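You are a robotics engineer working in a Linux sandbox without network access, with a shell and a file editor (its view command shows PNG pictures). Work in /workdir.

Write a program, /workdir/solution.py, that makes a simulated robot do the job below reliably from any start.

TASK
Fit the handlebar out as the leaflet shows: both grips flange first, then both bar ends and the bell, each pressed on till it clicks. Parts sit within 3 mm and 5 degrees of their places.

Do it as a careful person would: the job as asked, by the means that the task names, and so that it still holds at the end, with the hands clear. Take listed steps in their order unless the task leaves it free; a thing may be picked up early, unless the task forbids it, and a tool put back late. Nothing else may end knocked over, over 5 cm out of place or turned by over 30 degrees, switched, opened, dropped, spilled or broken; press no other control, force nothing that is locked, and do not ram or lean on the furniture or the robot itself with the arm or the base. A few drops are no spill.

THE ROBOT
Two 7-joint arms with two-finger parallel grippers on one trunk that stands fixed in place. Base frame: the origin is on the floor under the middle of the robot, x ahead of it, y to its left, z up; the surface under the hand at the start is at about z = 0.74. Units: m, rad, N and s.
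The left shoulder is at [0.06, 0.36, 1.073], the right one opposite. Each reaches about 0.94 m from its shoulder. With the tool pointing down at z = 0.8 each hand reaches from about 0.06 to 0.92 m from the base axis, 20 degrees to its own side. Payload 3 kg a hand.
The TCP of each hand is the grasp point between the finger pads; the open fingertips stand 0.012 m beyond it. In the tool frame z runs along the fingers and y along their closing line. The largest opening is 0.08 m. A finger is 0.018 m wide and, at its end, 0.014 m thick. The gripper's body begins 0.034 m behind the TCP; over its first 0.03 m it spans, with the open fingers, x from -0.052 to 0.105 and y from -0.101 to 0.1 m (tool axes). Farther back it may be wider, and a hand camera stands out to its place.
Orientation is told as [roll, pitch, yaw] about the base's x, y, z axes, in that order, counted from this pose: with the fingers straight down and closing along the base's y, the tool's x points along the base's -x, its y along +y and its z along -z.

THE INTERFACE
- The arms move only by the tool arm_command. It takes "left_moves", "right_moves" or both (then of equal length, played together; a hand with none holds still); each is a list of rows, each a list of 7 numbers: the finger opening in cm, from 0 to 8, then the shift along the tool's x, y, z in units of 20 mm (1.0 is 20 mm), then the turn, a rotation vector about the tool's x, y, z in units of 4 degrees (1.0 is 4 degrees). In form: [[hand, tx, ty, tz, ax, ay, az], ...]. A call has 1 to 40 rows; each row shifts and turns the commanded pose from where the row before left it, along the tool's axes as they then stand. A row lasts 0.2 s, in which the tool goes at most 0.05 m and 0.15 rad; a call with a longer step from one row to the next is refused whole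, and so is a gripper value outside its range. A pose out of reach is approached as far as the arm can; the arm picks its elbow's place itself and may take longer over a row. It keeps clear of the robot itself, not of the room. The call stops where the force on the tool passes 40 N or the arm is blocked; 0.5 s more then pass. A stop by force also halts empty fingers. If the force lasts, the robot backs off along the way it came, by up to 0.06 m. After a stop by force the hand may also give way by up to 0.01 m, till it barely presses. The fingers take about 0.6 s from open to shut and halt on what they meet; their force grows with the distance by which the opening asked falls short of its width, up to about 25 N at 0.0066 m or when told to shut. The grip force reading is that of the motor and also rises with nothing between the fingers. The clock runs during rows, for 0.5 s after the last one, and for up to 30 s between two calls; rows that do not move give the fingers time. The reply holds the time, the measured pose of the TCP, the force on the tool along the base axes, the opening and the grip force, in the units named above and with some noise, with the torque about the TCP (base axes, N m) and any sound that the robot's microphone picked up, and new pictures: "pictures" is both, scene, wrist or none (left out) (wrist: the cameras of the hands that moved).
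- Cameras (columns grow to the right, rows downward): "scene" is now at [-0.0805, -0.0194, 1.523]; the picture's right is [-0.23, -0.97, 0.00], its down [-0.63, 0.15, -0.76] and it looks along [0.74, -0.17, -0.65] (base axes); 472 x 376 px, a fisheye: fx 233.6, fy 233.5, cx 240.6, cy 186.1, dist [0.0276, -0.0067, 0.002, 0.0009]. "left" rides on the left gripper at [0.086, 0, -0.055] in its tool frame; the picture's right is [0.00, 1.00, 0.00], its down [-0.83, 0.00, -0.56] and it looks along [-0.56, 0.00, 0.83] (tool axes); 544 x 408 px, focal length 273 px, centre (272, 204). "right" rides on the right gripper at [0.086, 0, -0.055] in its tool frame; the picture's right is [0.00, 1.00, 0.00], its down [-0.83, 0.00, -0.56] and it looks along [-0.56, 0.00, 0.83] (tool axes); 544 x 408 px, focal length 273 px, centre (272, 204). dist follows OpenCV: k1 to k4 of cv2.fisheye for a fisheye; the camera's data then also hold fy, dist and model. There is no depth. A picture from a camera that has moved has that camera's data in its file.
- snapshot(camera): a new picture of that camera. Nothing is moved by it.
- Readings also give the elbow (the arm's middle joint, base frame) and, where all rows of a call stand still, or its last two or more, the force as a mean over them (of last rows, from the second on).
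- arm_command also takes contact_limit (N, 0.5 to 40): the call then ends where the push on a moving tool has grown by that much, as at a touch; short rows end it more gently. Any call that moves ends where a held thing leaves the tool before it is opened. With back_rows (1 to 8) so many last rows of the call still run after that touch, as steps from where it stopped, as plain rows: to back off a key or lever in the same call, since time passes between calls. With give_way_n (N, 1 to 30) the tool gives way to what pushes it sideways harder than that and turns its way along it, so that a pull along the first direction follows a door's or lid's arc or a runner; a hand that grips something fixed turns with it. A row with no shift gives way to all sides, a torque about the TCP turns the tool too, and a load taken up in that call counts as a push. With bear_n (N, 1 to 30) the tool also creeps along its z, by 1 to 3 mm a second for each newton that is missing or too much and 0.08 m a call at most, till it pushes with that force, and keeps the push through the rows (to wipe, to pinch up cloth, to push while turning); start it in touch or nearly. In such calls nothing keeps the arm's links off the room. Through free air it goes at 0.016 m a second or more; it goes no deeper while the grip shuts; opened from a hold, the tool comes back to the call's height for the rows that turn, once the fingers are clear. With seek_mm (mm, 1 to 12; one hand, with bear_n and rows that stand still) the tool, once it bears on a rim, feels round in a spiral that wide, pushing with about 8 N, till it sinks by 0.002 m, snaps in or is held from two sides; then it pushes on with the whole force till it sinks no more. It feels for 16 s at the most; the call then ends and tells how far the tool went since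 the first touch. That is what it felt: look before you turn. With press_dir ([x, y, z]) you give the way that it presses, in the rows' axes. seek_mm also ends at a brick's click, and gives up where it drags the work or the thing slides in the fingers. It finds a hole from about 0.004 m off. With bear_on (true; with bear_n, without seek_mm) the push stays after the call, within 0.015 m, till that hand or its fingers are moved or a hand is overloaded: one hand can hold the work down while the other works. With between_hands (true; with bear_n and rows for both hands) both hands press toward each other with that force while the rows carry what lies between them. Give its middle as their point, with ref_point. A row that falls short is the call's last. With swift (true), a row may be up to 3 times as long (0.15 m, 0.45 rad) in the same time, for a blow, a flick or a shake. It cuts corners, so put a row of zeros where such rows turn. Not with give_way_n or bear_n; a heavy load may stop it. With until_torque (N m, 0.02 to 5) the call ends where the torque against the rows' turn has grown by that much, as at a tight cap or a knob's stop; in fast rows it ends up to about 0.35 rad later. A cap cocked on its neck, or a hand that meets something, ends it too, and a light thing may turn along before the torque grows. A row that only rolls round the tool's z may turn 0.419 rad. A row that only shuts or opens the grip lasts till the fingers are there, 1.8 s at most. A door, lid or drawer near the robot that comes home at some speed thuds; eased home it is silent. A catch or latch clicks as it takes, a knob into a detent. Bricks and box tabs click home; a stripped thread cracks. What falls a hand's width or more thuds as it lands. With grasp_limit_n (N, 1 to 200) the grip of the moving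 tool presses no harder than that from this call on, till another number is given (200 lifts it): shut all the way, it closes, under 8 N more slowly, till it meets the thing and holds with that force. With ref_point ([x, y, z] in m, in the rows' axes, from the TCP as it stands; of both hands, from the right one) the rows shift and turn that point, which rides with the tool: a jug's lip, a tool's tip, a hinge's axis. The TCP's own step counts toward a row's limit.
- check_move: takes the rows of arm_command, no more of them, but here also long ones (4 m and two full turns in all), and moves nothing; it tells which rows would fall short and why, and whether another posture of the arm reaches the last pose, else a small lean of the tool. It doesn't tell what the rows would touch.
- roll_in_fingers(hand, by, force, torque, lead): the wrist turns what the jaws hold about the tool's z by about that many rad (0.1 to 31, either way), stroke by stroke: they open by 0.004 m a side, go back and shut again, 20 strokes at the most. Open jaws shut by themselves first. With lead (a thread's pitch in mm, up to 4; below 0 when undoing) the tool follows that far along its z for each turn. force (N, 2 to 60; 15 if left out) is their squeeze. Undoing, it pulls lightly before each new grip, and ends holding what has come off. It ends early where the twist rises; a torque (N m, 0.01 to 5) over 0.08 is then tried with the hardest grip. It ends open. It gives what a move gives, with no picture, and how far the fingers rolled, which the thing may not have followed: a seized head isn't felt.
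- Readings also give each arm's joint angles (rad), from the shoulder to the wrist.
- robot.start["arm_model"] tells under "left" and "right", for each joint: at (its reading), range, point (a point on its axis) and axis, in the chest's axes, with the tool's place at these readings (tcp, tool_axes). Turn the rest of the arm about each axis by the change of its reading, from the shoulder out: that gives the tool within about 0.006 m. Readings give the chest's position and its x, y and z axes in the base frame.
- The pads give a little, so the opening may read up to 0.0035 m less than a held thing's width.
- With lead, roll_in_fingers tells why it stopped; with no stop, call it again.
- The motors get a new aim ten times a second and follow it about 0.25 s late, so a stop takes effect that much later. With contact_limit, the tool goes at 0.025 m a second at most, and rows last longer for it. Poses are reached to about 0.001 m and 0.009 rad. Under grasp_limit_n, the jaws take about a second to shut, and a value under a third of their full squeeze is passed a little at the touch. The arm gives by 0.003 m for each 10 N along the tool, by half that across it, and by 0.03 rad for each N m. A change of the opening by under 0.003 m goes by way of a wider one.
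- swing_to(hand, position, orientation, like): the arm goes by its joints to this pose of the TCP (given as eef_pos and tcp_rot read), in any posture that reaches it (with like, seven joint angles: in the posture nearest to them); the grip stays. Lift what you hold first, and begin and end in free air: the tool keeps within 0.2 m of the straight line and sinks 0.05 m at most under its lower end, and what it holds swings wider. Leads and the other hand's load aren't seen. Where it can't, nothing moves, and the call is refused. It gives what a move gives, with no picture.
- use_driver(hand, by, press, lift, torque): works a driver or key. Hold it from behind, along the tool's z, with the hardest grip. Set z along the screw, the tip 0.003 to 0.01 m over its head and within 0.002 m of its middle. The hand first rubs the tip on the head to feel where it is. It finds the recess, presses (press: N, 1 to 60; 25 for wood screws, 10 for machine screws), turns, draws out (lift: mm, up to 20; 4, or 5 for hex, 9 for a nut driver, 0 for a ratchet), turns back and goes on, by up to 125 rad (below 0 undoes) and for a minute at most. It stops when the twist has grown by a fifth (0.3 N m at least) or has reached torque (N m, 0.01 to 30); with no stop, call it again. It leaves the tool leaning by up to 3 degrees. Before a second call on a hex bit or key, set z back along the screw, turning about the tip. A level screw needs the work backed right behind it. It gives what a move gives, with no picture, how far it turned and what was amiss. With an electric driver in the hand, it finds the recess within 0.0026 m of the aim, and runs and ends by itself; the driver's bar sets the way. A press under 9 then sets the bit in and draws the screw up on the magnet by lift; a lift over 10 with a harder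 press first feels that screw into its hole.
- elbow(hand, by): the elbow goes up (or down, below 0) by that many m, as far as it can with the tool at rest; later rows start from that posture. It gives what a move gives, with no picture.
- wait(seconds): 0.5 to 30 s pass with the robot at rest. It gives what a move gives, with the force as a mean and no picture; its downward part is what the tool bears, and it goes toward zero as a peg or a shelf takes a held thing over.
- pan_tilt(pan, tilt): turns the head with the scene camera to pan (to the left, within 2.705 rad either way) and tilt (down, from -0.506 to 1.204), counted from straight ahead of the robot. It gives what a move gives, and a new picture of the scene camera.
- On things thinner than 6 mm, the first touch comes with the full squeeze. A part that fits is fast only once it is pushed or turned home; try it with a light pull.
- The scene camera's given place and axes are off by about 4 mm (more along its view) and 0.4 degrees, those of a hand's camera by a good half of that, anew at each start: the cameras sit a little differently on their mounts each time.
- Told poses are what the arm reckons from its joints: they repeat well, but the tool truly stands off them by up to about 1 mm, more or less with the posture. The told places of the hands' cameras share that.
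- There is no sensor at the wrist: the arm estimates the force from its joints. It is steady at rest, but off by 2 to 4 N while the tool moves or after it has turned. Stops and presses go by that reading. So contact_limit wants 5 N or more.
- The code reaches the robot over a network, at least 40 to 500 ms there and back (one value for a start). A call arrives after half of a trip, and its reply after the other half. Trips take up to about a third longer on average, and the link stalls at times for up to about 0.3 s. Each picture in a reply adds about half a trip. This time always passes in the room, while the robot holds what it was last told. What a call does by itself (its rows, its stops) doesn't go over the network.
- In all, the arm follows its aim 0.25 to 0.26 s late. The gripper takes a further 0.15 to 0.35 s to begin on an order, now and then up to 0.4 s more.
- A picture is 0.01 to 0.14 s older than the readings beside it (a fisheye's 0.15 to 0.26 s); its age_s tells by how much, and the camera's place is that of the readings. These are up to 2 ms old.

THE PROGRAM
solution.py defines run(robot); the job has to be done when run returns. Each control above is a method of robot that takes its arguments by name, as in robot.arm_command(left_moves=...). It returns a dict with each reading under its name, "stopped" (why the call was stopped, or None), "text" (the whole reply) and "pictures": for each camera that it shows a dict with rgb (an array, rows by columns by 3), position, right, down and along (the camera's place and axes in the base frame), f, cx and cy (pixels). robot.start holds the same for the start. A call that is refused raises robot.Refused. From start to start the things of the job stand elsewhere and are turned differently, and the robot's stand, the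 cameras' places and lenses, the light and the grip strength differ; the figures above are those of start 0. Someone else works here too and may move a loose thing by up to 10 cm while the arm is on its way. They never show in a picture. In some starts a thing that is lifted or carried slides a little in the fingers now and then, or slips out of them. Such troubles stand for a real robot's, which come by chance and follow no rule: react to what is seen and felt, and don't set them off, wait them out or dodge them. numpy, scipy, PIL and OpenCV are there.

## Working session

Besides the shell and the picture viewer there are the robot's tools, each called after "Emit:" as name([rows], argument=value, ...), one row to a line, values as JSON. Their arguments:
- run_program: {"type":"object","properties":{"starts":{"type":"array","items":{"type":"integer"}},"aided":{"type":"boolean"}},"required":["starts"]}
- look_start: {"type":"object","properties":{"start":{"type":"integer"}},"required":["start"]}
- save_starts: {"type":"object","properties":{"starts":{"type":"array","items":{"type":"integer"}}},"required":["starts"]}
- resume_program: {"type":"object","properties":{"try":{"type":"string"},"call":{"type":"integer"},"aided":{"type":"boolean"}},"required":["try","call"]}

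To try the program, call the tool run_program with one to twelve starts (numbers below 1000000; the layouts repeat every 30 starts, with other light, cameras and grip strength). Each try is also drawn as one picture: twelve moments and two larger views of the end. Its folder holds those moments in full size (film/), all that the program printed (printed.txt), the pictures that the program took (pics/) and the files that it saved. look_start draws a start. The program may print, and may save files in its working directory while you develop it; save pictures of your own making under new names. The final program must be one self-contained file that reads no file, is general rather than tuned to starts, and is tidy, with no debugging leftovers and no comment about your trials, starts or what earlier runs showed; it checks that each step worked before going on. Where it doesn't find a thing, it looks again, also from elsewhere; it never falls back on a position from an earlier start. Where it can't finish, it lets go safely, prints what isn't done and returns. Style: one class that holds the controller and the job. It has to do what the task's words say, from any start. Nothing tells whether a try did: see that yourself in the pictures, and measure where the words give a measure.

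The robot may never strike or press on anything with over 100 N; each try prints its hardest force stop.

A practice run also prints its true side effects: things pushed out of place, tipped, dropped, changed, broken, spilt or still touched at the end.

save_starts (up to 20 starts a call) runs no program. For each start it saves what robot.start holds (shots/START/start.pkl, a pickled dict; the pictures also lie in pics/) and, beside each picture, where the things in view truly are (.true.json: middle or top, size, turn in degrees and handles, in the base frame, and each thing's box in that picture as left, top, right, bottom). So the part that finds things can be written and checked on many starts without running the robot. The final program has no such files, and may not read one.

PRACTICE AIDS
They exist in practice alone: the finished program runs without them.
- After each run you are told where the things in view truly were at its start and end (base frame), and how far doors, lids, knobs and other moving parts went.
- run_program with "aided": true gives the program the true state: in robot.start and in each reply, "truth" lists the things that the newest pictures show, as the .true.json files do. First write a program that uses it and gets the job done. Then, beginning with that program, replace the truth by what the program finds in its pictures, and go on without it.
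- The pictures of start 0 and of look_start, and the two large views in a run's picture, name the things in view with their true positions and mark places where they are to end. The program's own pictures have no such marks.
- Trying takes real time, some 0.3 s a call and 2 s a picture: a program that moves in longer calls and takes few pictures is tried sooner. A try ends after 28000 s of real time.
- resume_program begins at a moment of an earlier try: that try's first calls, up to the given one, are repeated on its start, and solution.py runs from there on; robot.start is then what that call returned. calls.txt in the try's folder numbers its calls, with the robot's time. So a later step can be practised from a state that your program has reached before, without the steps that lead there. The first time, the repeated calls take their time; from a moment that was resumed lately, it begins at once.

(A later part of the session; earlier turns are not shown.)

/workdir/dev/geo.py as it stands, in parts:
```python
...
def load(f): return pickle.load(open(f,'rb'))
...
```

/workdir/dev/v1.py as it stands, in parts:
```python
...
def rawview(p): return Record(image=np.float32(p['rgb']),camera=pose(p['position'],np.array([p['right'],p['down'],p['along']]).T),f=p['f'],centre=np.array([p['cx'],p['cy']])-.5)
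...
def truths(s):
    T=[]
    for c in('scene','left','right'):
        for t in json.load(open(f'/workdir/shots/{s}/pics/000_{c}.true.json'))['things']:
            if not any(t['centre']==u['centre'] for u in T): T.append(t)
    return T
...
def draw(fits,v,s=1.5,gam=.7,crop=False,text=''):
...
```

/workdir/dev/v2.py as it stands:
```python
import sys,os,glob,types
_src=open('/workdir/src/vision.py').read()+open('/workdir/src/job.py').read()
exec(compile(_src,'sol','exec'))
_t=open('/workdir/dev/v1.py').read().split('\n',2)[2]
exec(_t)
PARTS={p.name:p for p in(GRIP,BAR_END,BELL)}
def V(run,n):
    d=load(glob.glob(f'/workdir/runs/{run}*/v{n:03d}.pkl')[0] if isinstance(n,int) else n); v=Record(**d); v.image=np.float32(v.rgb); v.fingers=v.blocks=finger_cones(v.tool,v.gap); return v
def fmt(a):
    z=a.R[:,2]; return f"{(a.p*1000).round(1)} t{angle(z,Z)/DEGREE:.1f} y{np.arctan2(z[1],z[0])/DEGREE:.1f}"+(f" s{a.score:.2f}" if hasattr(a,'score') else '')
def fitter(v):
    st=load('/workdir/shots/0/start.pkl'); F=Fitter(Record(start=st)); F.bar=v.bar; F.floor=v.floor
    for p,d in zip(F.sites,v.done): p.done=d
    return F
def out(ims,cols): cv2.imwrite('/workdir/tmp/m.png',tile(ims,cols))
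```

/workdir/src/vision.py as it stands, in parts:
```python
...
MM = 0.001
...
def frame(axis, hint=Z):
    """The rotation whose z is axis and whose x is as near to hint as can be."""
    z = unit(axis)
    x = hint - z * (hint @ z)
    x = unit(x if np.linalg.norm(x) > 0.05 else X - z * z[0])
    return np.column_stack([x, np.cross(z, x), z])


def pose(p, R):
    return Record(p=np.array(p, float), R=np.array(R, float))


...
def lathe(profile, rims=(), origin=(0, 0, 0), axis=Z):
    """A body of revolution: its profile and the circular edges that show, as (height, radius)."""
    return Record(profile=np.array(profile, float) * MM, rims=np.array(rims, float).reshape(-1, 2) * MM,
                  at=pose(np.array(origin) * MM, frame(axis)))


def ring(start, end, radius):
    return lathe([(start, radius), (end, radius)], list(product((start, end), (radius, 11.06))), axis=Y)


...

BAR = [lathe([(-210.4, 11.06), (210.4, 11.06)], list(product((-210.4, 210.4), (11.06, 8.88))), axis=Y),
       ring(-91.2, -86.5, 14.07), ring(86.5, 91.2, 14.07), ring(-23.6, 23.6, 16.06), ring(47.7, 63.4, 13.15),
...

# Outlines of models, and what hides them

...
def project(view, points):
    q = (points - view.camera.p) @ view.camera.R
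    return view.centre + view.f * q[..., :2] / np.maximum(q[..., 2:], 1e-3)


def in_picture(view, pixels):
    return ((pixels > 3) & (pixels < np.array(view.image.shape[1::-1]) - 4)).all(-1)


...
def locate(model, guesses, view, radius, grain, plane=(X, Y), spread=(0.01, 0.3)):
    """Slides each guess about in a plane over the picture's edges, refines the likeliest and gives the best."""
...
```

```bash
cd /workdir; cat dev/v1.py | head -80; ls dev runs; ls runs/009_start0 | head -50; cut -c1-230 runs/009_start0/printed.txt | head -150
```

```text
import sys; sys.path.insert(0,'/workdir/src')
from vision import *
import pickle,json,time
np.set_printoptions(precision=2,suppress=True,linewidth=200)
load=lambda f:pickle.load(open(f,'rb'))
def toolof(st,h): return pose(st[h+'_eef_pos'],Rotation.from_euler('xyz',st[h+'_tcp_rot']).as_matrix()@DOWN)
def rawview(p): return Record(image=np.float32(p['rgb']),camera=pose(p['position'],np.array([p['right'],p['down'],p['along']]).T),f=p['f'],centre=np.array([p['cx'],p['cy']])-.5)
def mount(s,h):
    st=load(f'/workdir/shots/{s}/start.pkl'); v=rawview(st['pictures'][h]); told=v.camera; t=toolof(st,h)
    q=calibrate(v,t,st[h+'_finger_gap']); return Record(fix=chain(inverse(told),v.camera),tool=chain(inverse(told),t),q=q)
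def mkview(p,m,gap=.08):
    v=rawview(p); v.tool=chain(v.camera,m.tool); v.camera=chain(v.camera,m.fix); v.blocks=finger_cones(v.tool,gap); return v
def truths(s):
    T=[]
    for c in('scene','left','right'):
        for t in json.load(open(f'/workdir/shots/{s}/pics/000_{c}.true.json'))['things']:
            if not any(t['centre']==u['centre'] for u in T): T.append(t)
    return T
def tile(ims,cols):
    h=max(i.shape[0] for i in ims);w=max(i.shape[1] for i in ims)
    ims=[cv2.copyMakeBorder(i,0,h-i.shape[0],0,w-i.shape[1],cv2.BORDER_CONSTANT) for i in ims]
    while len(ims)%cols: ims.append(ims[0]*0)
    return np.vstack([np.hstack(ims[i:i+cols]) for i in range(0,len(ims),cols)])
def draw(fits,v,s=1.5,gam=.7,crop=False,text=''):
    im=(255*(v.image[:,:,::-1]/255)**gam).astype(np.uint8); lo=np.zeros(2,int)
    pts=[seen_outline(m,at,v,(1 if crop else 2)*MM) for m,at in fits]
    if crop and len(pts[0][0]):
        uv=project(v,pts[0][0]); lo=np.maximum(uv.min(0)-20,0).astype(int); hi=(uv.max(0)+20).astype(int); im=im[lo[1]:hi[1],lo[0]:hi[0]]; s=crop/max(im.shape[:2])
    im=cv2.resize(im,None,fx=s,fy=s,interpolation=cv2.INTER_CUBIC)
    for P,n in pts:
        if not len(P): continue
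        uv=project(v,P); off,con=nearest_edges(v.image,uv,n,1.5)
        for q,o,c in zip((uv-lo+.5)*s,off,con): cv2.circle(im,tuple(q.astype(int)),1,(0,255,0) if abs(o)<.8 and c>4 else (255,0,255),-1)
    cv2.putText(im,text,(4,14),0,.5,(0,255,255)); return im
dev:
core.py
dimfit.py
dv.py
e1.py
e2.py
e3.py
e4.py
e5.py
fingers.py
fingers2.py
geo.py
lib.py
models.py
show.py
t1.py
t10.py
t11.py
t12.py
t2.py
t3.py
t4.py
t5.py
t6.py
t7.py
t8.py
t9.py
v1.py
v2.py

runs:
002_start1
004_start0
005_start0
006_start0
007_start0
007_start13
007_start3
008_start0
009_start0
calls.txt
film
film.png
pics
printed.txt
solution.py
v001.pkl
v002.pkl
v004.pkl
v006.pkl
v009.pkl
v013.pkl
v014.pkl
v017.pkl
v033.pkl
v034.pkl
v037.pkl
v048.pkl
v050.pkl
v053.pkl
v057.pkl
v058.pkl
v062.pkl
v072.pkl
v074.pkl
v077.pkl
v082.pkl
v083.pkl
v086.pkl
v094.pkl
v095.pkl
v098.pkl
v112.pkl
v114.pkl
v117.pkl
v122.pkl
v123.pkl
v128.pkl
v137.pkl
v138.pkl
v143.pkl
v152.pkl
v153.pkl
v157.pkl
v165.pkl
v166.pkl
v171.pkl
v180.pkl
v182.pkl
v185.pkl
#1 t1 l n4 pic [ 599.8  200.4 1111.3] [-0.2 14.6 -0.3] F [-0.2, -0.1, 0.9] g80.1  
#2 t4 r n7 pic [ 600.4 -200.4 1111.4] [ 0.  14.3  0.1] F [0.7, 1.4, 0.4] g80.1  
  = find_bar (1.3s) [625.3 -19.6 878.8] [-0.4 -0.2 -0.2] s0.76
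  = sightings (0.4s) grip: [486.2 149.4 774.5] t90.1 y-90.2 s0.90; [ 486.1 -183.4  775.7] t87.7 y90.2 s0.53 T grip [486. 150. 775.] t90 | grip [ 486. -190.  775.] t90
  = sightings (0.4s) grip: [484.4 150.3 777.8] t91.6 y-90.6 s0.90; [ 484.3 -189.5  773.8] t90.2 y90.0 s0.86 T grip [486. 150. 775.] t90 | grip [ 486. -190.  775.] t90
  = sightings (0.2s) bell: [416.2  38.9 753.6] t176.6 y-124.2 s0.88 T bell [417.  40. 768.] t0
  = sightings (0.2s) bell: [414.5  39.2 754.4] t178.8 y-124.3 s0.77 T bell [417.  40. 768.] t0
  = sightings (0.4s) bar end: [485.8 301.4 769. ] t90.0 y-89.9 s0.71; [ 479.2 -146.3  770.8] t95.0 y-97.9 s0.49; [645.7  18.7 767.5] t116.7 y29.1 s0.39 T end [486. 298. 775.] t90 | end [ 486. -337.  775.] t90
  = sightings (0.4s) bar end: [ 483.9 -341.8  770.6] t90.0 y89.9 s0.74; [645.9 -68.5 768.7] t115.2 y152.3 s0.55; [ 500.  -152.1  770.7] t94.5 y2.2 s0.43 T end [486. 298. 775.] t90 | end [ 486. -337.  775.] t90
  = survey (1.9s) grip [484.4 150.3 777.8] t91.6 y-90.6 s0.90; grip [ 484.3 -189.5  773.8] t90.2 y90.0 s0.86; bell [414.5  39.2 754.4] t178.8 y-124.3 s0.77; bar end [485.8 301.4 769. ] t90.0 y-89.9 s0.71; bar end [ 483.9 -341.8  7
#3 t10 r n11 [ 399.7 -400.  1052.2] [ 0.2 -0.1  0.1] F [1.7, 2.7, 1.6] g80.1  
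#4 t12 l n10 pic [484.6 149.8 958. ] [0.  0.1 0. ] F [0.1, -0.2, 0.4] g80.1  
  = sightings (0.2s) grip: [487.  149.2 773.5] t89.8 y-90.3 s0.87 T grip [486. 150. 775.] t90 | grip [ 486. -190.  775.] t90
  = find (0.2s) [487.  149.2 773.5] t89.8 y-90.3 s0.87
  = plan (1.5s) left held [ 0. -0. -0.] t90.0 y180.0 cost 0.01 grasp [487.  149.2 773.5] t179.8 y-90.3 yaw -90 tool [625.8 130.8 877.7] t179.6 y-90.2 yaw -90
#6 t19 l n20 pic [486.6 149.3 818.8] [ -0.1  -0.2 -90.3] F [5.0, 0.7, -8.1] g80.1  
#7 t20 l n3 [486.6 147.7 807.3] [  0.    0.3 -90.2] F [5.4, 1.6, -8.2] g44.0  
#8 t22 l n8 L8 [486.6 148.  774.8] [  0.    0.3 -90.3] F [-1.2, -1.7, 0.6] g44.0  
#9 t23 l n1 pic [486.6 148.2 774.8] [  0.    0.3 -90.2] F [-0.7, -1.5, 0.6] g44.0  
#10 t24 l n1 [486.6 148.1 774.8] [  0.    0.3 -90.2] F [-0.8, -1.5, 0.3] g44.0  
#11 t26 l n4 [485.9 147.8 774.7] [ -0.1   0.3 -90.2] F [-3.5, -1.1, 0.8] g30.5  
#12 t27 l n3 [486.6 147.8 805.1] [  0.    0.3 -90.3] F [0.2, -0.8, -1.1] g30.2  
#13 t30 l n14 pic [680.8 130.9 924.5] [  0.   -0.2 -90.3] F [-0.4, -0.4, -1.4] g30.2  
  = see_held (0.0s) 0.4 [-0.1  1.4 -0.1] t90.7 y180.0 s0.69 world [682.2 130.8 924.6] t89.1 y-90.3 T grip [681. 133. 924.] t91 | grip [ 486. -190.  775.] t90
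#14 t32 l n5 pic [570.8 131.1 925.2] [ -0.1  -0.2 -90.2] F [-0.5, -1.7, -0.3] g30.2  
  = see_held (0.0s) 0.8 [0.  1.  0.4] t90.6 y-179.9 s0.70 world [571.8 131.1 924.8] t89.3 y-90.3 T grip [571. 133. 925.] t90 | grip [ 486. -190.  775.] t90
  = see_bar (0.3s) [625.4 -19.9 877.6] [-0.2 -0.2 -0.1] s0.79 T handlebar [625. -20. 828.] t0
#15 t34 l n7 [624.3 257.4 924.9] [  0.    0.5 -89.9] F [-0.7, -0.3, -0.9] g30.2  
#16 t36 l n4 [624.9 257.9 876.9] [  0.1   0.6 -89.9] F [-0.3, -0.7, 1.1] g30.2  
#17 t36 l n1 pic [624.8 257.9 876.8] [  0.    0.6 -89.9] F [0.1, -0.2, 0.7] g30.2  
  = see_held (0.0s) 0.4 [-0.1  1.3  0.2] t90.5 y-180.0 s0.68 world [626.1 257.8 876.6] t90.1 y-89.9 T grip [625. 260. 877.] t90 | grip [ 486. -190.  775.] t90
#18 t39 l n9 L7 [624.9 245.1 876.7] [  0.    0.6 -89.9] F [-1.0, -0.3, -1.5] g30.2  
#19 t41 l n28 L9 [625.  217.5 876.8] [  0.    0.6 -89.9] F [0.8, -0.9, 0.5] g30.2 stopped in row 9 (left hand): the force on the tool changed by as much as was asked; the commanded pose now lies on the row's line, as far along as 
#20 t43 l n3 [624.8 216.7 876.8] [  0.    0.6 -89.9] F [0.9, -0.2, 0.3] g30.2  
#21 t44 l n3 [624.6 215.8 876.8] [  0.    0.5 -89.9] F [0.3, -0.1, 1.4] g30.2  
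#22 t45 l n3 [625.1 213.4 876.4] [  0.    0.6 -89.9] F [-1.0, 0.0, -0.2] g30.2  
#23 t46 l n3 [624.8 212.5 876.7] [  0.    0.5 -89.9] F [-0.7, 0.8, 0.1] g30.2  
#24 t48 l n3 [625.3 210.3 876.6] [  0.    0.6 -89.9] F [0.0, -1.2, 0.0] g30.2  
#25 t49 l n3 [625.  209.3 876.8] [  0.    0.5 -89.9] F [-0.3, 0.2, -0.1] g30.2  
#26 t50 l n3 [624.7 208.2 876.6] [  0.    0.5 -89.9] F [0.3, -0.2, 0.1] g30.2  
#27 t51 l n3 [625.3 205.8 876.6] [  0.    0.6 -89.9] F [0.2, 0.2, 0.4] g30.2  
#28 t52 l n3 [624.9 204.8 876.9] [  0.    0.5 -89.9] F [2.0, 0.4, 1.0] g30.2  
#29 t54 l n3 [624.4 202.9 876.7] [  0.    0.6 -89.9] F [-0.5, -0.5, -0.1] g30.2  
#30 t55 l n3 [625.4 201.9 876.8] [  0.    0.6 -89.9] F [0.4, -0.3, -0.6] g30.2  
#31 t56 l n3 [625.1 200.5 876.7] [  0.    0.6 -89.9] F [0.6, 0.5, 0.2] g30.2  
#32 t59 l n12 [625.1 257.5 876.6] [ -0.1   0.1 -89.9] F [0.0, -0.1, -0.5] g30.2  
#33 t62 l n10 pic [680.6 130.4 925.8] [  0.1   0.1 -90.3] F [-0.2, -1.3, -1.4] g30.2  
  = see_held (0.0s) 0.7 [0.4 1.1 0.1] t90.9 y-180.0 s0.71 world [681.7 130.8 925.7] t89.3 y-90.3 T grip [681. 132. 926.] t90 | grip [ 486. -190.  775.] t90
#34 t63 l n5 pic [570.2 131.3 925.5] [  0.    0.1 -90.2] F [0.5, -1.7, 0.1] g30.2  
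  = see_held (0.0s) 0.9 [-0.4  1.4 -0.2] t90.8 y-179.9 s0.69 world [571.6 130.9 925.7] t89.3 y-90.3 T grip [570. 133. 926.] t90 | grip [ 486. -190.  775.] t90
  = see_bar (0.3s) [625.3 -20.1 877.7] [-0.1 -0.2 -0.3] s0.82 T handlebar [625. -20. 828.] t0
#35 t66 l n7 [626.6 258.9 925.3] [  0.    0.5 -90.3] F [0.5, -0.1, -0.2] g30.2  
#36 t67 l n4 [625.9 257.9 876.7] [  0.    0.6 -90.3] F [0.9, -1.2, 0.3] g30.2  
#37 t68 l n1 pic [625.7 257.9 876.8] [  0.    0.6 -90.3] F [1.2, -1.1, 0.4] g30.2  
  = see_held (0.0s) 0.4 [-0.1  1.2  0.2] t90.9 y-180.0 s0.70 world [626.9 257.8 876.6] t89.7 y-90.3 T grip [626. 260. 877.] t90 | grip [ 486. -190.  775.] t90
#38 t70 l n9 L7 [625.6 245.8 876.3] [  0.    0.6 -90.3] F [-0.8, 1.2, -0.7] g30.2  
#39 t76 l n28 L9 [625.  133.4 878. ] [  0.    0.6 -90.3] F [0.1, -1.2, -2.0] g30.2  
#40 t78 l n3 [624.9 131.9 878.5] [  0.    0.6 -90.3] F [-0.9, -1.2, -1.6] g30.2  
#41 t79 l n3 [625.  130.9 878.3] [  0.    0.6 -90.3] F [-1.0, 0.4, -1.3] g30.2  
#42 t80 l n3 [624.8 130.1 878.6] [  0.    0.7 -90.2] F [-1.2, 2.9, 0.2] g30.2  
#43 t82 l n3 [625.  129.4 878.8] [  0.    0.8 -90.2] F [-0.9, 4.0, -0.1] g30.2  ['heard: snap']
#44 t82 l n1 [624.9 129.3 878.9] [  0.    0.9 -90.2] F [-0.8, -1.6, -3.9] g30.2  
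#45 t84 l n4 [625.2 129.1 879.6] [  0.    0.9 -90.2] F [-0.6, -0.8, -0.4] g52.1  
#46 t86 l n4 [625.  128.9 920.2] [  0.1   0.9 -90.2] F [-0.5, -0.9, -0.6] g52.1  
#47 t89 l n15 [ 400.8  400.9 1053.4] [-0.4 -0.1 -0.1] F [-5.1, -0.4, 6.5] g52.1  
#48 t92 r n12 pic [ 484.  -188.4  957.4] [0. 0. 0.] F [0.8, 1.1, -1.2] g80.1  
  = sightings (0.2s) grip: [ 484.8 -189.6  773.6] t89.9 y90.4 s0.84 T grip [625. 134. 875.] t91 | grip [ 486. -190.  775.] t90
  = find (0.3s) [ 484.8 -189.6  773.6] t89.9 y90.4 s0.84
  = plan (1.5s) right held [ 0. -0. -0.] t90.0 y180.0 cost 0.01 grasp [ 484.8 -189.6  773.6] t179.9 y90.4 yaw 90 tool [ 624.6 -170.5  878. ] t179.9 y-90.3 yaw 90
#50 t99 r n20 pic [ 484.4 -188.7  818.5] [-0.1 -0.2 90.3] F [0.4, -0.5, 3.5] g80.1  
#51 t100 r n3 [ 484.9 -188.8  807.3] [ 0.   0.3 90.3] F [1.4, 0.6, 4.1] g44.0  
#52 t102 r n8 L8 [ 485.4 -188.6  775.4] [ 0.   0.3 90.3] F [0.2, -0.7, -0.3] g44.0  
#53 t103 r n1 pic [ 485.4 -188.6  775.4] [ 0.   0.3 90.3] F [1.1, -0.6, 0.2] g44.0  
#54 t104 r n1 [ 485.4 -188.6  775.4] [ 0.   0.3 90.3] F [1.0, -0.5, 0.3] g44.0  
#55 t106 r n4 [ 484.8 -188.5  774.4] [ 0.   0.4 90.3] F [-0.3, -0.2, 1.2] g30.5  
#56 t108 r n3 [ 485.1 -188.3  804.6] [ 0.1  0.4 90.3] F [1.0, -0.8, -0.1] g30.2  
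#57 t111 r n10 pic [ 569.6 -169.7  924.5] [-0.2  0.3 89.9] F [-0.8, -0.1, -2.5] g30.2  
  = see_held (0.0s) 0.4 [ 0.6 -0.3 -0.8] t89.9 y179.9 s0.74 world [ 569.9 -170.3  925.3] t90.4 y90.0 T grip [624. 134. 875.] t91 | grip [ 570. -171.  925.] t90
#58 t113 r n5 pic [ 679.1 -170.1  924.7] [-0.1  0.4 89.9] F [0.2, -1.8, 0.1] g30.2  
  = see_held (0.0s) 0.4 [ 0.5 -0.5 -0.7] t90.3 y180.0 s0.67 world [ 679.6 -170.6  925.4] t90.1 y89.9 T grip [624. 134. 875.] t91 | grip [ 680. -171.  925.] t90
  = see_bar (0.4s) [623.1 -19.4 876.6] [-1.  -0.2  0.1] s0.76 T handlebar [624. -19. 829.] t1
#59 t115 r n7 [ 622.7 -295.8  924.6] [ 0.1  1.2 89.9] F [1.5, -0.3, -0.8] g30.2  
#60 t116 r n3 [ 622.4 -296.   879.4] [ 0.   1.3 90. ] F [1.6, 0.4, 0.4] g30.2  
#61 t117 r n1 [ 622.5 -295.8  880.6] [ 0.1  1.3 89.9] F [0.9, 0.3, -0.3] g30.2  
#62 t118 r n1 pic [ 622.5 -295.8  880.4] [ 0.1  1.3 89.9] F [1.2, 0.3, -0.6] g30.2  
  = see_held (0.0s) 0.5 [ 0.9 -0.7 -0.8] t89.9 y179.9 s0.77 world [ 623.2 -296.6  881.2] t91.3 y90.0 T grip [624. 134. 875.] t91 | grip [ 623. -297.  881.] t89
#63 t120 r n9 L7 [ 622.9 -283.3  879.9] [ 0.1  1.3 90. ] F [-0.2, 0.2, -2.3] g30.2  
#64 t127 r n28 L9 [ 623.  -171.6  878.4] [ 0.1  1.3 89.9] F [0.1, -2.2, 1.1] g30.2  
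#65 t128 r n3 [ 623.1 -169.9  878.4] [ 0.1  1.3 90. ] F [0.4, -3.6, 0.8] g30.2  
#66 t129 r n3 [ 622.7 -169.7  878.5] [ 0.1  1.3 89.9] F [1.0, -4.2, 0.1] g30.2  
#67 t130 r n3 [ 622.9 -168.7  878.7] [ 0.1  1.3 90. ] F [0.7, -5.9, 1.9] g30.2  ['heard: snap']
#68 t131 r n1 [ 622.7 -168.8  878.5] [ 0.   1.3 89.9] F [0.4, -5.7, 2.8] g30.2  
#69 t133 r n4 [ 622.8 -168.9  878.5] [ 0.1  1.3 90. ] F [0.5, -1.6, 0.4] g52.1  
#70 t135 r n4 [ 622.  -166.8  917.6] [ 0.   1.3 89.9] F [-0.9, -1.0, 1.4] g52.1  
#71 t139 r n15 [ 400.5 -398.4 1051.7] [0.2 0.2 0.2] F [-0.7, 0.9, -2.5] g52.1  
#72 t142 l n9 pic [486.8 302.  958.5] [-0.3  0.  -0.3] F [-6.0, -1.8, 7.6] g52.1  
  = sightings (0.4s) bar end: [485.6 299.4 773. ] t90.1 y-90.2 s0.70; [619.5  36.9 769.6] t96.5 y-100.9 s0.33; [634.2 151.8 770.4] t84.6 y-36.1 s0.31 T end [485. 297. 776.] t89 | end [ 484. -337.  775.] t90
  = find (0.5s) [485.6 299.4 773. ] t90.1 y-90.2 s0.70
  = plan (0.3s) left held [-10.5   0.    0. ] t90.0 y180.0 cost 1.12 grasp [485.6 309.9 773.1] t179.9 y89.8 yaw -90 tool [622.7 201.5 872.7] t179.0 y-89.9 yaw -90
#74 t148 l n20 pic [486.1 309.8 818.7] [  0.    0.1 -90.5] F [0.2, -0.3, -0.9] g80.1  
#75 t149 l n3 [486.3 308.4 808.5] [  0.1   0.6 -90.4] F [-0.4, 0.0, -0.4] g43.1  
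#76 t151 l n8 L8 [486.1 309.4 777. ] [  0.1   0.6 -90.4] F [0.1, 0.4, -1.4] g43.1  
#77 t152 l n1 pic [486.1 309.4 777.2] [  0.1   0.6 -90.4] F [0.2, 0.2, -0.7] g43.1  
#78 t153 l n1 [486.1 309.4 777.2] [  0.1   0.6 -90.4] F [0.3, 0.1, -0.7] g43.1  
#79 t154 l n1 [486.9 309.1 776.2] [  0.1   0.6 -90.4] F [-0.3, 0.6, -1.1] g43.1  
#80 t156 l n4 [484.6 309.3 775.2] [ -0.2   0.6 -90.4] F [-3.6, -0.2, -0.6] g30.5  
#81 t157 l n3 [486.6 309.5 805.7] [  0.    0.6 -90.5] F [-0.6, -1.6, -0.7] g30.2  
#82 t161 l n17 pic [678.6 130.6 920.9] [  0.1  -1.3 -90.2] F [-0.6, -0.5, -1.5] g30.2  
  = see_held (0.0s) 0.7 [-10.2   1.2  -1.1] t90.7 y179.8 s0.76 world [679.7 120.4 922.3] t88.0 y-90.0 T end [679. 119. 922.] t92 | end [ 484. -337.  776.] t89
#83 t162 l n5 pic [567.4 130.9 920.7] [ -0.1  -1.3 -90.1] F [-0.8, 0.0, -1.4] g30.2  
  = see_held (0.0s) 0.5 [-10.1   1.6  -1.4] t90.7 y179.8 s0.73 world [569.  120.8 922.3] t88.0 y-90.0 T end [568. 119. 922.] t92 | end [ 484. -337.  776.] t89
  = see_bar (0.5s) [624.5 -20.  877.5] [-0.1 -0.1 -0.3] s0.74 T handlebar [624. -20. 828.] t0
#84 t165 l n6 [624.8 225.7 920.5] [  0.2   0.5 -90.4] F [-0.9, -1.0, -1.0] g30.2  
#85 t166 l n3 [624.9 225.4 876. ] [  0.2   0.5 -90.4] F [-0.5, 0.3, -0.2] g30.2  
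#86 t167 l n1 pic [624.8 225.5 876.4] [  0.2   0.5 -90.4] F [0.2, 0.4, -0.2] g30.2  
  = see_held (0.0s) 0.2 [-10.    1.5  -1.6] t90.9 y179.8 s0.72 world [626.2 215.5 877.9] t89.6 y-90.2 T end [625. 214. 877.] t90 | end [ 484. -337.  776.] t89
#87 t169 l n9 L7 [624.5 213.9 876.4] [  0.2   0.5 -90.4] F [-0.2, 1.9, -0.6] g30.2  
#88 t170 l n3 L9 [624.6 206.9 876.8] [  0.2   0.4 -90.4] F [-0.8, 7.2, 2.1] g30.2  
#89 t172 l n3 [624.9 206.3 877.3] [  0.2   0.4 -90.3] F [-0.7, 8.3, 2.7] g30.2  
#90 t173 l n3 [625.4 205.5 877.6] [  0.2   0.4 -90.3] F [-1.8, 10.2, 3.7] g30.2  
#91 t174 l n3 [625.7 205.  877.6] [  0.2   0.4 -90.2] F [-1.0, 12.0, 5.4] g30.2  
#92 t175 l n3 [625.6 204.8 878.3] [  0.2   0.4 -90.2] F [-2.0, 14.2, 5.2] g30.2  
#93 t177 l n6 [625.2 226.3 875.7] [  0.2   0.5 -90.4] F [-0.1, 0.2, 0.4] g30.2  
#94 t180 l n9 pic [680.4 130.6 923.5] [ -0.1   0.6 -90.4] F [0.2, -1.1, -0.2] g30.2  
  = see_held (0.0s) 0.6 [-10.2   1.2  -1.2] t90.7 y179.9 s0.76 world [681.5 120.4 924.6] t89.9 y-90.3 T end [680. 119. 924.] t90 | end [ 484. -337.  776.] t89
#95 t181 l n5 pic [570.1 131.7 924.3] [ -0.1   0.6 -90.5] F [-1.0, -0.1, 0.1] g30.2  
  = see_held (0.0s) 0.2 [-10.1   1.2  -1.4] t90.7 y179.9 s0.77 world [571.2 121.5 925.6] t89.9 y-90.4 T end [570. 120. 925.] t90 | end [ 484. -337.  776.] t89
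  = see_bar (0.5s) [624.2 -19.7 877.3] [-0.1 -0.2 -0.3] s0.74 T handlebar [624. -20. 828.] t0
#96 t184 l n6 [624.7 226.3 923.8] [ -0.2   0.6 -90.4] F [-0.7, -0.4, 0.4] g30.2  
#97 t185 l n4 [624.4 226.9 875.7] [ -0.1   0.6 -90.5] F [-0.7, -0.4, -0.2] g30.2  
#98 t186 l n1 pic [624.2 227.1 875.8] [ -0.1   0.6 -90.4] F [-1.0, -0.1, 0.5] g30.2  
  = see_held (0.0s) 0.4 [-10.2   1.3  -1.7] t90.9 y179.8 s0.72 world [625.4 216.9 877.4] t89.7 y-90.2 T end [624. 215. 877.] t90 | end [ 484. -337.  776.] t89
#99 t188 l n9 L7 [624.5 214.8 876.1] [ -0.1   0.5 -90.4] F [1.0, 1.9, 1.3] g30.2  
#100 t190 l n3 L9 [625.2 207.4 876. ] [ -0.1   0.5 -90.4] F [-0.4, 5.7, 0.7] g30.2  
#101 t191 l n3 [624.9 207.1 876. ] [ -0.1   0.5 -90.3] F [-0.7, 6.3, 1.1] g30.2  
#102 t192 l n3 [625.3 206.4 876.5] [ -0.1   0.5 -90.3] F [-1.8, 9.4, 2.5] g30.2  
#103 t193 l n3 [625.3 205.6 877. ] [ -0.1   0.5 -90.3] F [-1.8, 10.4, 2.7] g30.2  
#104 t194 l n3 [625.3 205.2 877.3] [ -0.1   0.5 -90.3] F [-1.6, 11.2, 3.0] g30.2  
#105 t196 l n3 [625.5 204.7 877.3] [ -0.1   0.5 -90.2] F [-2.0, 14.0, 4.1] g30.2  
#106 t197 l n3 [625.7 201.9 877.3] [ -0.1   0.5 -90.2] F [-1.0, 11.7, 2.7] g30.2  
#107 t198 l n3 [625.3 200.5 877.3] [ -0.1   0.5 -90.2] F [-1.9, 11.3, 3.1] g30.2  ['heard: snap']
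#108 t199 l n1 [625.8 200.8 876.9] [ -0.1   0.5 -90.5] F [0.3, -0.3, -3.0] g30.2  
#109 t201 l n4 [625.9 201.9 876.7] [ -0.1   0.5 -90.5] F [0.1, -0.6, -1.1] g51.2  
#110 t202 l n4 [625.3 202.  916.8] [ -0.1   0.5 -90.5] F [0.4, -1.7, -1.3] g51.2  
#111 t206 l n15 [ 400.9  402.  1052.1] [-0.3 -0.1 -0.1] F [-4.3, -1.2, 6.3] g51.2  
#112 t209 r n8 pic [ 483.3 -341.2  956.4] [0.  0.  0.1] F [-0.4, 0.1, -1.1] g52.1  
  = sightings (0.4s) bar end: [ 483.8 -338.9  771.3] t89.4 y90.0 s0.75; [623.4 -83.8 768.8] t118.4 y24.5 s0.36; [ 496.7 -219.8  771.1] t85.9 y23.7 s0.32 T end [626. 190. 877.] t90 | end [ 484. -337.  776.] t89
  = find (0.5s) [ 483.8 -338.9  771.3] t89.4 y90.0 s0.75
  = plan (0.3s) right held [-10.5   0.    0. ] t90.0 y180.0 cost 1.13 grasp [ 483.8 -349.4  771.2] t179.4 y90.0 yaw 90 tool [ 623.2 -240.6  877.5] t179.9 y-90.3 yaw 90
#114 t214 r n20 pic [ 483.6 -349.5  814.4] [-0.1 -0.5 90. ] F [-1.7, -1.1, 2.1] g80.1  
```

View /workdir/start0/pics/000_scene.png

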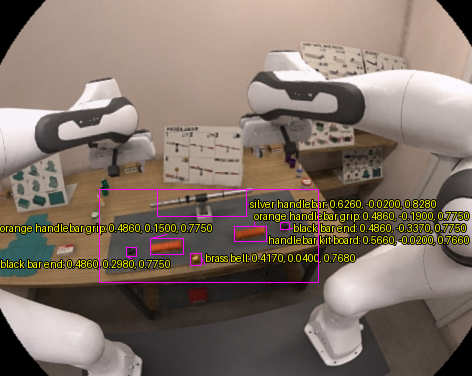

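```bash
cd /workdir; cut -c1-200 runs/009_start0/printed.txt | sed -n '165,300p' | grep -v see_held | cut -c1-170; cat runs/009_start0/calls.txt | head -5 | cut -c1-200
```

```text
#126 t233 r n1 [ 621.  -265.4  877.1] [-0.2  1.3 90. ] F [2.3, -1.2, -0.1] g30.2  
#127 t234 r n1 [ 620.8 -266.6  878.3] [-0.2  1.2 90. ] F [0.0, -1.1, 0.5] g30.2  
#128 t235 r n1 pic [ 620.9 -266.5  878.2] [-0.2  1.3 90. ] F [0.7, -1.2, -0.3] g30.2  
#129 t237 r n9 L7 [ 621.4 -255.1  878.1] [-0.2  1.2 90. ] F [0.5, -2.2, 0.5] g30.2  
#130 t238 r n3 L9 [ 621.6 -247.7  878.3] [-0.2  1.2 89.8] F [0.7, -7.0, 1.5] g30.2  
#131 t240 r n3 [ 621.9 -247.   878.8] [-0.2  1.2 89.8] F [0.8, -7.6, 1.7] g30.2  
#132 t241 r n3 [ 621.8 -246.7  879.1] [-0.2  1.2 89.7] F [0.9, -8.6, 3.0] g30.2  
#133 t242 r n3 [ 622.3 -245.9  879.2] [-0.3  1.2 89.7] F [2.1, -10.0, 2.7] g30.2  
#134 t243 r n3 [ 622.3 -245.4  879.2] [-0.3  1.2 89.6] F [1.9, -12.2, 3.5] g30.2  
#135 t244 r n3 [ 622.3 -245.   879.4] [-0.3  1.2 89.5] F [1.9, -14.4, 4.4] g30.2  
#136 t246 r n6 [ 620.8 -266.9  877.6] [-0.2  1.3 90. ] F [0.1, 0.0, -0.6] g30.2  
#137 t249 r n9 pic [ 566.6 -170.7  923.9] [ 0.1  1.4 90. ] F [1.5, 0.9, -0.1] g30.2  
#138 t250 r n5 pic [ 677.2 -171.7  923.9] [ 0.   1.4 90. ] F [-0.4, 1.5, -1.2] g30.2  
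  = see_bar (0.6s) [623.5 -21.1 876.4] [-0.3 -0.2 -0.5] s0.75 T handlebar [624. -20. 828.] t0
#139 t254 r n6 [ 621.1 -266.   923.1] [ 0.1  1.4 90. ] F [-1.7, 0.3, 0.3] g30.2  
#140 t255 r n4 [ 620.9 -265.8  875.4] [ 0.   1.3 90. ] F [0.9, 0.3, -1.1] g30.2  
#141 t256 r n1 [ 621.1 -265.7  876.5] [ 0.1  1.4 90. ] F [0.0, 1.4, -0.5] g30.2  
#142 t257 r n1 [ 621.  -265.9  877.7] [ 0.1  1.4 90. ] F [-0.4, 1.5, 0.6] g30.2  
#143 t257 r n1 pic [ 621.  -265.9  877.6] [ 0.1  1.4 90. ] F [-0.7, 2.0, 0.2] g30.2  
#144 t260 r n9 L7 [ 620.7 -254.4  878.2] [ 0.   1.3 90. ] F [0.8, -4.4, 1.0] g30.2  
#145 t261 r n3 L9 [ 621.2 -247.3  878.8] [ 0.   1.3 89.9] F [0.7, -7.3, 2.7] g30.2  
#146 t262 r n3 [ 621.9 -246.6  878.9] [ 0.   1.3 89.8] F [0.5, -7.7, 3.5] g30.2  
#147 t264 r n3 [ 621.5 -245.9  879.7] [ 0.   1.3 89.7] F [0.1, -9.6, 3.6] g30.2  
#148 t265 r n3 [ 621.7 -245.6  879.7] [ 0.   1.3 89.7] F [0.0, -11.1, 4.5] g30.2  
#149 t266 r n3 [ 622.  -244.8  879.7] [ 0.   1.3 89.6] F [1.4, -13.3, 3.6] g30.2  
#150 t267 r n3 [ 621.9 -244.3  880.1] [ 0.   1.3 89.6] F [0.7, -15.3, 3.3] g30.2  
#151 t269 r n6 [ 621.2 -266.3  877.3] [ 0.1  1.3 90. ] F [-0.2, 0.0, -1.5] g30.2  
#152 t272 r n9 pic [ 567.  -170.9  923. ] [ 0.   1.4 90. ] F [0.4, 0.8, -0.3] g30.2  
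#153 t274 r n5 pic [ 677.1 -170.8  924. ] [ 0.   1.4 90. ] F [-1.5, 0.4, -1.2] g30.2  
  = see_bar (0.5s) [623.4 -21.  876.5] [-0.3 -0.2 -0.7] s0.75 T handlebar [624. -20. 828.] t0
#154 t276 r n6 [ 620.  -265.3  923.6] [ 0.   1.3 89.6] F [0.5, -0.2, -0.6] g30.2  
#155 t278 r n4 [ 619.7 -265.9  876. ] [ 0.   1.3 89.6] F [-1.3, 0.6, 0.4] g30.2  
#156 t279 r n1 [ 619.7 -265.9  877. ] [ 0.   1.3 89.6] F [0.6, 0.7, -0.2] g30.2  
#157 t279 r n1 pic [ 619.7 -265.8  876.9] [ 0.   1.3 89.6] F [0.1, 1.3, -0.2] g30.2  
#158 t282 r n9 L7 [ 620.3 -254.   877.6] [-0.1  1.3 89.5] F [0.0, -4.3, 2.3] g30.2  
#159 t283 r n3 L9 [ 621.  -247.3  878.1] [-0.1  1.3 89.4] F [0.0, -5.6, 0.7] g30.2  
#160 t284 r n3 [ 620.9 -246.8  878.3] [-0.1  1.3 89.4] F [0.4, -7.9, 1.6] g30.2  
#161 t286 r n3 [ 621.  -246.2  879. ] [-0.1  1.3 89.3] F [0.9, -10.1, 2.2] g30.2  
#162 t287 r n3 [ 622.  -245.5  879. ] [-0.1  1.2 89.3] F [1.1, -13.0, 3.5] g30.2  
#163 t288 r n3 [ 621.8 -245.2  879.2] [-0.2  1.2 89.2] F [1.3, -14.2, 3.7] g30.2  
#164 t290 r n6 [ 620.3 -266.8  877. ] [ 0.   1.3 89.6] F [-1.5, 1.4, -1.8] g30.2  
#165 t292 r n9 pic [ 566.  -171.9  923.5] [ 0.   1.3 89.6] F [-1.5, 1.6, -2.6] g30.2  
#166 t294 r n5 pic [ 676.2 -172.2  923.2] [ 0.   1.4 89.6] F [-1.1, 1.4, -0.5] g30.2  
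  = see_bar (0.5s) [623.2 -20.8 876.8] [-0.2  0.1 -0.6] s0.76 T handlebar [624. -19. 828.] t0
#167 t296 r n6 [ 620.  -266.2  923.4] [-0.1  1.3 89.6] F [0.5, 2.2, -0.3] g30.2  
#168 t298 r n4 [ 619.4 -266.7  875.8] [ 0.   1.3 89.6] F [-1.1, 0.6, 0.3] g30.2  
#169 t298 r n1 [ 620.8 -266.2  876.8] [ 0.   1.3 89.6] F [-0.5, 1.8, -1.7] g30.2  
#170 t299 r n1 [ 619.4 -265.8  878.2] [ 0.   1.3 89.6] F [-0.7, 1.8, -0.8] g30.2  
#171 t300 r n1 pic [ 619.5 -265.9  878.2] [ 0.   1.3 89.6] F [-0.5, 2.2, 0.1] g30.2  
#172 t302 r n9 L7 [ 620.5 -253.9  878.1] [-0.1  1.3 89.5] F [0.3, -4.7, -0.5] g30.2  
#173 t304 r n3 L9 [ 620.7 -247.4  878.5] [-0.1  1.3 89.5] F [0.3, -4.5, 1.4] g30.2  
#174 t305 r n3 [ 620.6 -246.7  878.8] [-0.1  1.3 89.4] F [1.0, -7.7, 1.6] g30.2  
#175 t306 r n3 [ 620.9 -246.   879.4] [-0.1  1.3 89.3] F [0.0, -9.3, 2.1] g30.2  
#176 t307 r n3 [ 621.3 -245.2  879.4] [-0.2  1.2 89.2] F [1.2, -11.9, 3.1] g30.2  
#177 t308 r n3 [ 621.1 -244.9  879.5] [-0.2  1.2 89.2] F [1.0, -13.2, 3.1] g30.2  
#178 t310 r n3 [ 621.4 -244.4  880.1] [-0.2  1.2 89.1] F [0.3, -14.5, 2.8] g30.2  
#179 t312 r n6 [ 619.7 -265.9  877.7] [ 0.   1.3 89.6] F [0.1, -0.3, -1.8] g30.2  
right bar end: the right bar end did not click
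#180 t316 r n18 pic [644.9 -68.9 955.4] [ 0.  -0.2  0. ] F [-0.6, 1.3, -4.9] g79.5  ['heard: thud']
  = sightings (0.5s) bar end: [ 619.8 -255.5  767.7] t90.0 y89.3 s0.84; [637.5 -51.7 770. ] t86.1 y91.8 s0.47; [590.6  -3.5 769.2] t117.0 y141.6 s0.28 T end [627. 190. 87
  = find (0.6s) [ 619.8 -255.5  767.7] t90.0 y89.3 s0.84
  = plan (0.3s) right held [-9.9  0.   3.6] t70.0 y180.0 cost 5.94 grasp [ 619.7 -266.   767.7] t160.0 y89.3 yaw 89 tool [ 620.9 -241.7  877.6] t160.2 y89.4 yaw 89
#182 t322 r n23 pic [ 619.1 -282.3  807.2] [  0.1 -20.   89.4] F [-3.2, 0.4, -0.8] g79.5  
#183 t323 r n3 [ 619.9 -278.1  795.6] [  0.1 -20.   89.4] F [-1.4, 0.6, -0.5] g43.7  
#184 t325 r n8 L8 [ 620.9 -267.3  766.4] [  0.  -20.   89.4] F [0.5, -0.4, 1.5] g43.4  
#185 t326 r n1 pic [ 621.  -267.3  766.4] [  0.  -20.   89.4] F [0.4, -0.3, 2.6] g43.7  
#186 t327 r n1 [ 621.1 -267.1  766.4] [  0. -20.  90.] F [-0.1, 0.3, 3.9] g43.7  
#187 t328 r n1 [ 621.2 -266.4  766.7] [  0.  -20.   89.9] F [-0.3, 0.4, 0.1] g43.7  
#188 t329 r n1 [ 621.1 -266.1  767.6] [  0.  -20.   89.9] F [0.6, -1.0, 1.3] g43.7  
#189 t331 r n4 [ 620.3 -265.8  767.6] [  0.  -20.   89.9] F [1.1, -0.4, 0.0] g30.5  
#190 t332 r n3 [ 620.4 -276.3  795.6] [  0.1 -20.   89.9] F [0.5, 0.8, -0.7] g30.5  
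#191 t335 r n15 pic [ 566.2 -171.9  923.6] [  0.  -20.   89.9] F [1.0, 0.5, -0.3] g30.5  
#192 t337 r n5 pic [ 676.1 -172.8  922.8] [  0.  -20.   89.9] F [0.6, 1.3, 0.0] g30.5  
  = see_bar (0.9s) [623.4 -20.8 876.5] [-0.1  0.  -0.8] s0.76 T handlebar [624. -19. 828.] t0
#193 t340 r n6 [ 618.7 -267.6  923.4] [ -0.2 -20.5  89.6] F [0.1, 0.3, 2.7] g30.5  
#194 t341 r n4 [ 619.  -267.6  875.1] [ -0.3 -20.5  89.6] F [1.2, -0.1, 0.0] g30.5  
#195 t342 r n1 [ 619.3 -266.3  876.3] [ -0.2 -20.5  89.6] F [1.5, -0.7, 0.0] g30.5  
#196 t343 r n1 pic [ 619.3 -266.4  876.2] [ -0.2 -20.5  89.6] F [1.3, -0.4, -0.4] g30.5  
#197 t345 r n9 L7 [ 620.3 -254.5  877.1] [ -0.3 -20.5  89.6] F [-0.2, -1.7, 1.5] g30.5  
#198 t346 r n3 L9 [ 620.6 -247.4  877.5] [ -0.3 -20.5  89.5] F [0.9, -7.1, 1.3] g30.5  
#199 t348 r n3 [ 620.9 -246.7  878. ] [ -0.3 -20.5  89.4] F [-0.2, -10.8, 2.3] g30.5  
#200 t349 r n3 [ 620.8 -246.3  878.2] [ -0.4 -20.5  89.3] F [0.2, -12.2, 2.9] g30.5  
#201 t350 r n3 [ 621.1 -245.8  878.7] [ -0.4 -20.5  89.3] F [1.0, -12.3, 3.9] g30.5  
#202 t351 r n3 [ 621.2 -245.1  879.1] [ -0.4 -20.5  89.2] F [0.7, -13.3, 4.6] g30.5  
#203 t352 r n3 [ 621.4 -244.6  879.4] [ -0.5 -20.5  89.2] F [0.9, -15.9, 6.0] g30.5  
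#204 t354 r n6 [ 619.3 -266.   876.1] [ -0.2 -20.5  89.6] F [0.9, 0.8, 0.9] g30.5  
#205 t357 r n11 pic [ 565.2 -172.2  923.6] [ -0.1 -19.2  90.6] F [-1.5, 1.2, 1.6] g30.5  
#206 t359 r n5 pic [ 675.  -171.2  923. ] [  0.  -19.2  90.6] F [-0.5, -1.7, -1.2] g30.5  
  = see_bar (0.9s) [623.3 -20.4 876.5] [-0.1 -0.  -0.7] s0.82 T handlebar [624. -19. 828.] t0
#207 t362 r n6 [ 619.3 -266.3  923.3] [  0.1 -20.6  89.5] F [0.2, 0.0, -0.4] g30.5  
#208 t363 r n4 [ 619.1 -266.8  874.8] [  0.1 -20.7  89.5] F [-1.2, -0.5, 0.4] g30.5  
#209 t364 r n1 [ 619.2 -266.7  875.8] [  0.2 -20.7  89.5] F [-0.8, -0.7, 1.3] g30.5  
#210 t365 r n1 [ 619.1 -265.4  876.9] [  0.1 -20.7  89.5] F [-1.1, -1.0, 1.4] g30.5  
#211 t365 r n1 pic [ 619.2 -265.5  876.9] [  0.1 -20.7  89.5] F [-0.7, -0.7, 1.6] g30.5  
#212 t368 r n9 L7 [ 619.6 -254.   877.5] [  0.1 -20.7  89.5] F [0.3, -4.9, -1.0] g30.5  
#213 t369 r n3 L9 [ 620.3 -246.8  878.5] [  0.  -20.7  89.3] F [0.3, -5.7, 1.0] g30.5  
#214 t370 r n3 [ 620.7 -246.4  878.7] [  0.  -20.7  89.3] F [0.7, -7.5, 1.9] g30.5  
#215 t372 r n3 [ 621.2 -245.9  879.1] [  0.  -20.7  89.3] F [0.6, -8.8, 2.1] g30.5  
#216 t373 r n3 [ 621.1 -245.   879.4] [ -0.1 -20.7  89.2] F [1.6, -10.8, 1.7] g30.5  
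#217 t374 r n3 [ 621.7 -244.5  879.9] [ -0.1 -20.7  89.2] F [1.0, -12.6, 2.1] g30.5  
#218 t375 r n3 [ 621.6 -244.2  879.9] [ -0.1 -20.7  89.1] F [2.0, -14.0, 2.4] g30.5  
#219 t376 r n3 [ 621.6 -240.7  880. ] [ -0.1 -20.6  89.3] F [2.4, -12.8, 4.0] g30.5  ['heard: snap']
#220 t377 r n1 [ 621.1 -241.1  878.6] [  0.1 -20.7  89.3] F [-0.4, -1.4, 1.2] g30.5  
#221 t379 r n4 [ 621.3 -241.2  878.4] [  0.  -20.7  89.4] F [-1.0, 1.5, 0.0] g51.5  
#222 t380 r n4 [ 620.5 -255.1  916.1] [  0.  -20.7  89.3] F [1.3, 2.3, 1.5] g51.5  
#223 t384 r n17 [ 399.7 -401.  1050.9] [ 0.1  0.  -0.1] F [1.4, 4.2, -4.4] g51.5  
#224 t389 l n16 pic [415.3  40.4 958.1] [-0.1  0.1 -0.2] F [-4.8, -1.2, 6.4] g80.1  
  = sightings (0.4s) bell: [411.6  41.9 782.2] t13.6 y137.1 s0.82; [780.6 475.5 763.5] t153.1 y86.2 s0.51 T bell [415.  41. 768.] t0
  = find (0.4s) [411.6  41.9 782.2] t13.6 y137.1 s0.82
  !! plan: there is no way to take hold of the bell
bell: there is no way to take hold of the bell
#225 t391 l n4 pic [412.3  43.4 957.9] [-0.1  0.1 -0.2] F [-4.0, -0.3, 7.3] g80.1  
  = sightings (0.4s) bell: [410.5  42.2 783.9] t16.9 y150.7 s0.79; [786.3 474.8 769.6] t111.2 y30.8 s0.67 T bell [415.  41. 768.] t0
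  = find (0.4s) [410.5  42.2 783.9] t16.9 y150.7 s0.79
  !! plan: there is no way to take hold of the bell
bell: there is no way to take hold of the bell
#226 t393 l n4 pic [411.4  43.7 958.1] [-0.1  0.  -0.2] F [-4.4, 0.7, 6.2] g80.1  
  = sightings (0.4s) bell: [410.6  42.2 783.7] t16.9 y151.0 s0.81; [773.2 460.2 786.4] t32.2 y-102.1 s0.54 T bell [415.  41. 768.] t0
  = find (0.4s) [410.6  42.2 783.7] t16.9 y151.0 s0.81
  !! plan: there is no way to take hold of the bell
1 1.4 s arm_command
2 3.5 s arm_command
3 9.5 s arm_command
4 12.2 s arm_command
5 14.0 s check_move
```

```bash
cd /workdir; python - <<'E'
import json
for s in range(30):
    T={}
    for c in ('scene','left','right'):
        for t in json.load(open(f'shots/{s}/pics/000_{c}.true.json'))['things']:
            T.setdefault(t['name'],[]).append(t)
    b=T['silver handlebar'][0]; e=T.get('brass bell',[None])[0]; bo=T['handlebar kit board'][0]
    print(s,b['centre'],bo['centre'],bo.get('turn'),e and (e['centre'],e['tilt']))
print(json.load(open(f'shots/0/pics/000_scene.true.json')))
E
```

```text
0 [0.626, -0.02, 0.828] [0.566, -0.02, 0.766] None ([0.417, 0.04, 0.768], 0)Traceback (most recent call last):
  File "<stdin>", line 7, in <module>
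KeyError: 'handlebar kit board'
```

```bash
cd /workdir; python - <<'E'
import re
s=open('src/vision.py').read()
a=s.index("BAR = [lathe"); b=s.index("# Outlines of models")
new='''BAR = [lathe([(-211.7, 11.14), (211.7, 11.14)], list(product((-211.7, 211.7), (11.14, 8.9))), axis=Y),
       ring(-92.1, -87.5, 14.19), ring(87.5, 92.1, 14.19), ring(-23.9, 23.9, 16.15), ring(48.2, 64, 13.24),
       lathe([(8, 8.9), (17.3, 8.9), (17.3, 4.05), (26.8, 4.05)], [(17.3, 8.9), (17.3, 4.05), (26.8, 4.05)],
             origin=(0, 56.1, 0)),
       lathe([(-85, 14.9), (-12, 14.9)])]
BAR_HEIGHT = 125 * MM
SOCKET_HEIGHT = 20 * MM

# rests: how a part can lie on a level surface, as (degrees of its z from straight up, height of its origin).
GRIP = Record(
    name='grip', colour=orange, length=120 * MM, width=31.7 * MM, middle=0.0, tip=60 * MM, travel=120 * MM,
    holds=(0, -15, 15, -30, 30), cradle=(30, 90, 12), rests=[(88, 17.9), (0, 60), (180, 60)],
    marks=[(-40, 15.85, True), (0, 15.85, True), (40, 15.85, True)],
    model=[lathe([(-59.95, 15.85), (55.9, 15.85), (55.9, 19.85), (59.95, 19.85)],
                 [(-59.95, 15.85), (-59.95, 11.1), (55.9, 19.85), (59.95, 19.85)])])
BAR_END = Record(
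    name='bar end', colour=black, length=31 * MM, width=31.4 * MM, middle=0.0, tip=18 * MM, travel=18 * MM,
    holds=(-10.5, -6, -1), cradle=(30, 26, 12), rests=[(90, 15.7), (117, 13.9), (0, 13.2), (180, 18)], marks=[],
    model=[lathe([(-13.15, 13.78), (-11.1, 15.69), (0, 15.69), (0, 8.52), (16.55, 8.52), (18.02, 7.04)],
                 [(-13.15, 13.78), (-11.1, 15.69), (0, 15.69), (16.55, 8.52), (18.02, 7.04)])])
BELL = Record(
    name='bell', colour=brass, length=40 * MM, width=39.8 * MM, middle=-18 * MM, tip=0.0, travel=9.5 * MM,
    holds=(-15, -20), cradle=None, rests=[(180, 0), (150, 8.5), (106, 16.2), (90, 19.9), (60, 27), (20, 32)],
    marks=[(-30.5, 11.4, True), (-24.7, 17.7, True), (-14, 19.92, True), (-0.5, 8, False), (-0.5, 13, False)],
    model=[lathe([(-34.2, 3), (-33.2, 3), (-32.2, 7.5), (-30.5, 11.4), (-27.9, 15), (-24.7, 17.7), (-21.1, 19.4),
                  (-17.5, 19.92), (-10.6, 19.92), (-10.6, 17.1), (-0.5, 17.1)],
                 [(-34.2, 3), (-10.6, 19.92), (-0.5, 17.1)])])


'''
s=s[:a]+new+s[b:]
s=s.replace("(radius, 11.06)","(radius, 11.14)")
open('src/vision.py','w').write(s)
E
cat > tmp/a.py <<'E'
exec(open('/workdir/dev/v2.py').read())
ims=[]
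for run,n in (('009',224),('009',1),('009',2)):
    v=V(run,n)
    f=locate(BELL.model,[pose([.416,.04,.752],frame(-Z))],v,9*MM,1.5*MM); print(fmt(f))
    ims.append(draw([(BELL.model,f)],v,crop=330))
for s in (1,5,23):
    st=load(f'/workdir/shots/{s}/start.pkl'); b=[t for t in truths(s) if 'bell' in t['name']][0]
    for h in('left','right'):
        v=rawview(st['pictures'][h]); uv=project(v,np.array(b['centre']))
        if in_picture(v,uv):
            u=uv.astype(int); c=v.image[max(u[1]-35,0):u[1]+35,max(u[0]-35,0):u[0]+35,::-1].astype(np.uint8); ims.append(cv2.resize(c,None,fx=4.5,fy=4.5,interpolation=cv2.INTER_CUBIC)); break
out(ims,3)
E
python tmp/a.py
```

```text
[415.2  40.  752.9] t179.4 y-68.2 s0.84
[418.8  38.1 751. ] t177.0 y-112.6 s0.89
[415.   42.8 750.8] t178.8 y-73.2 s0.87
```

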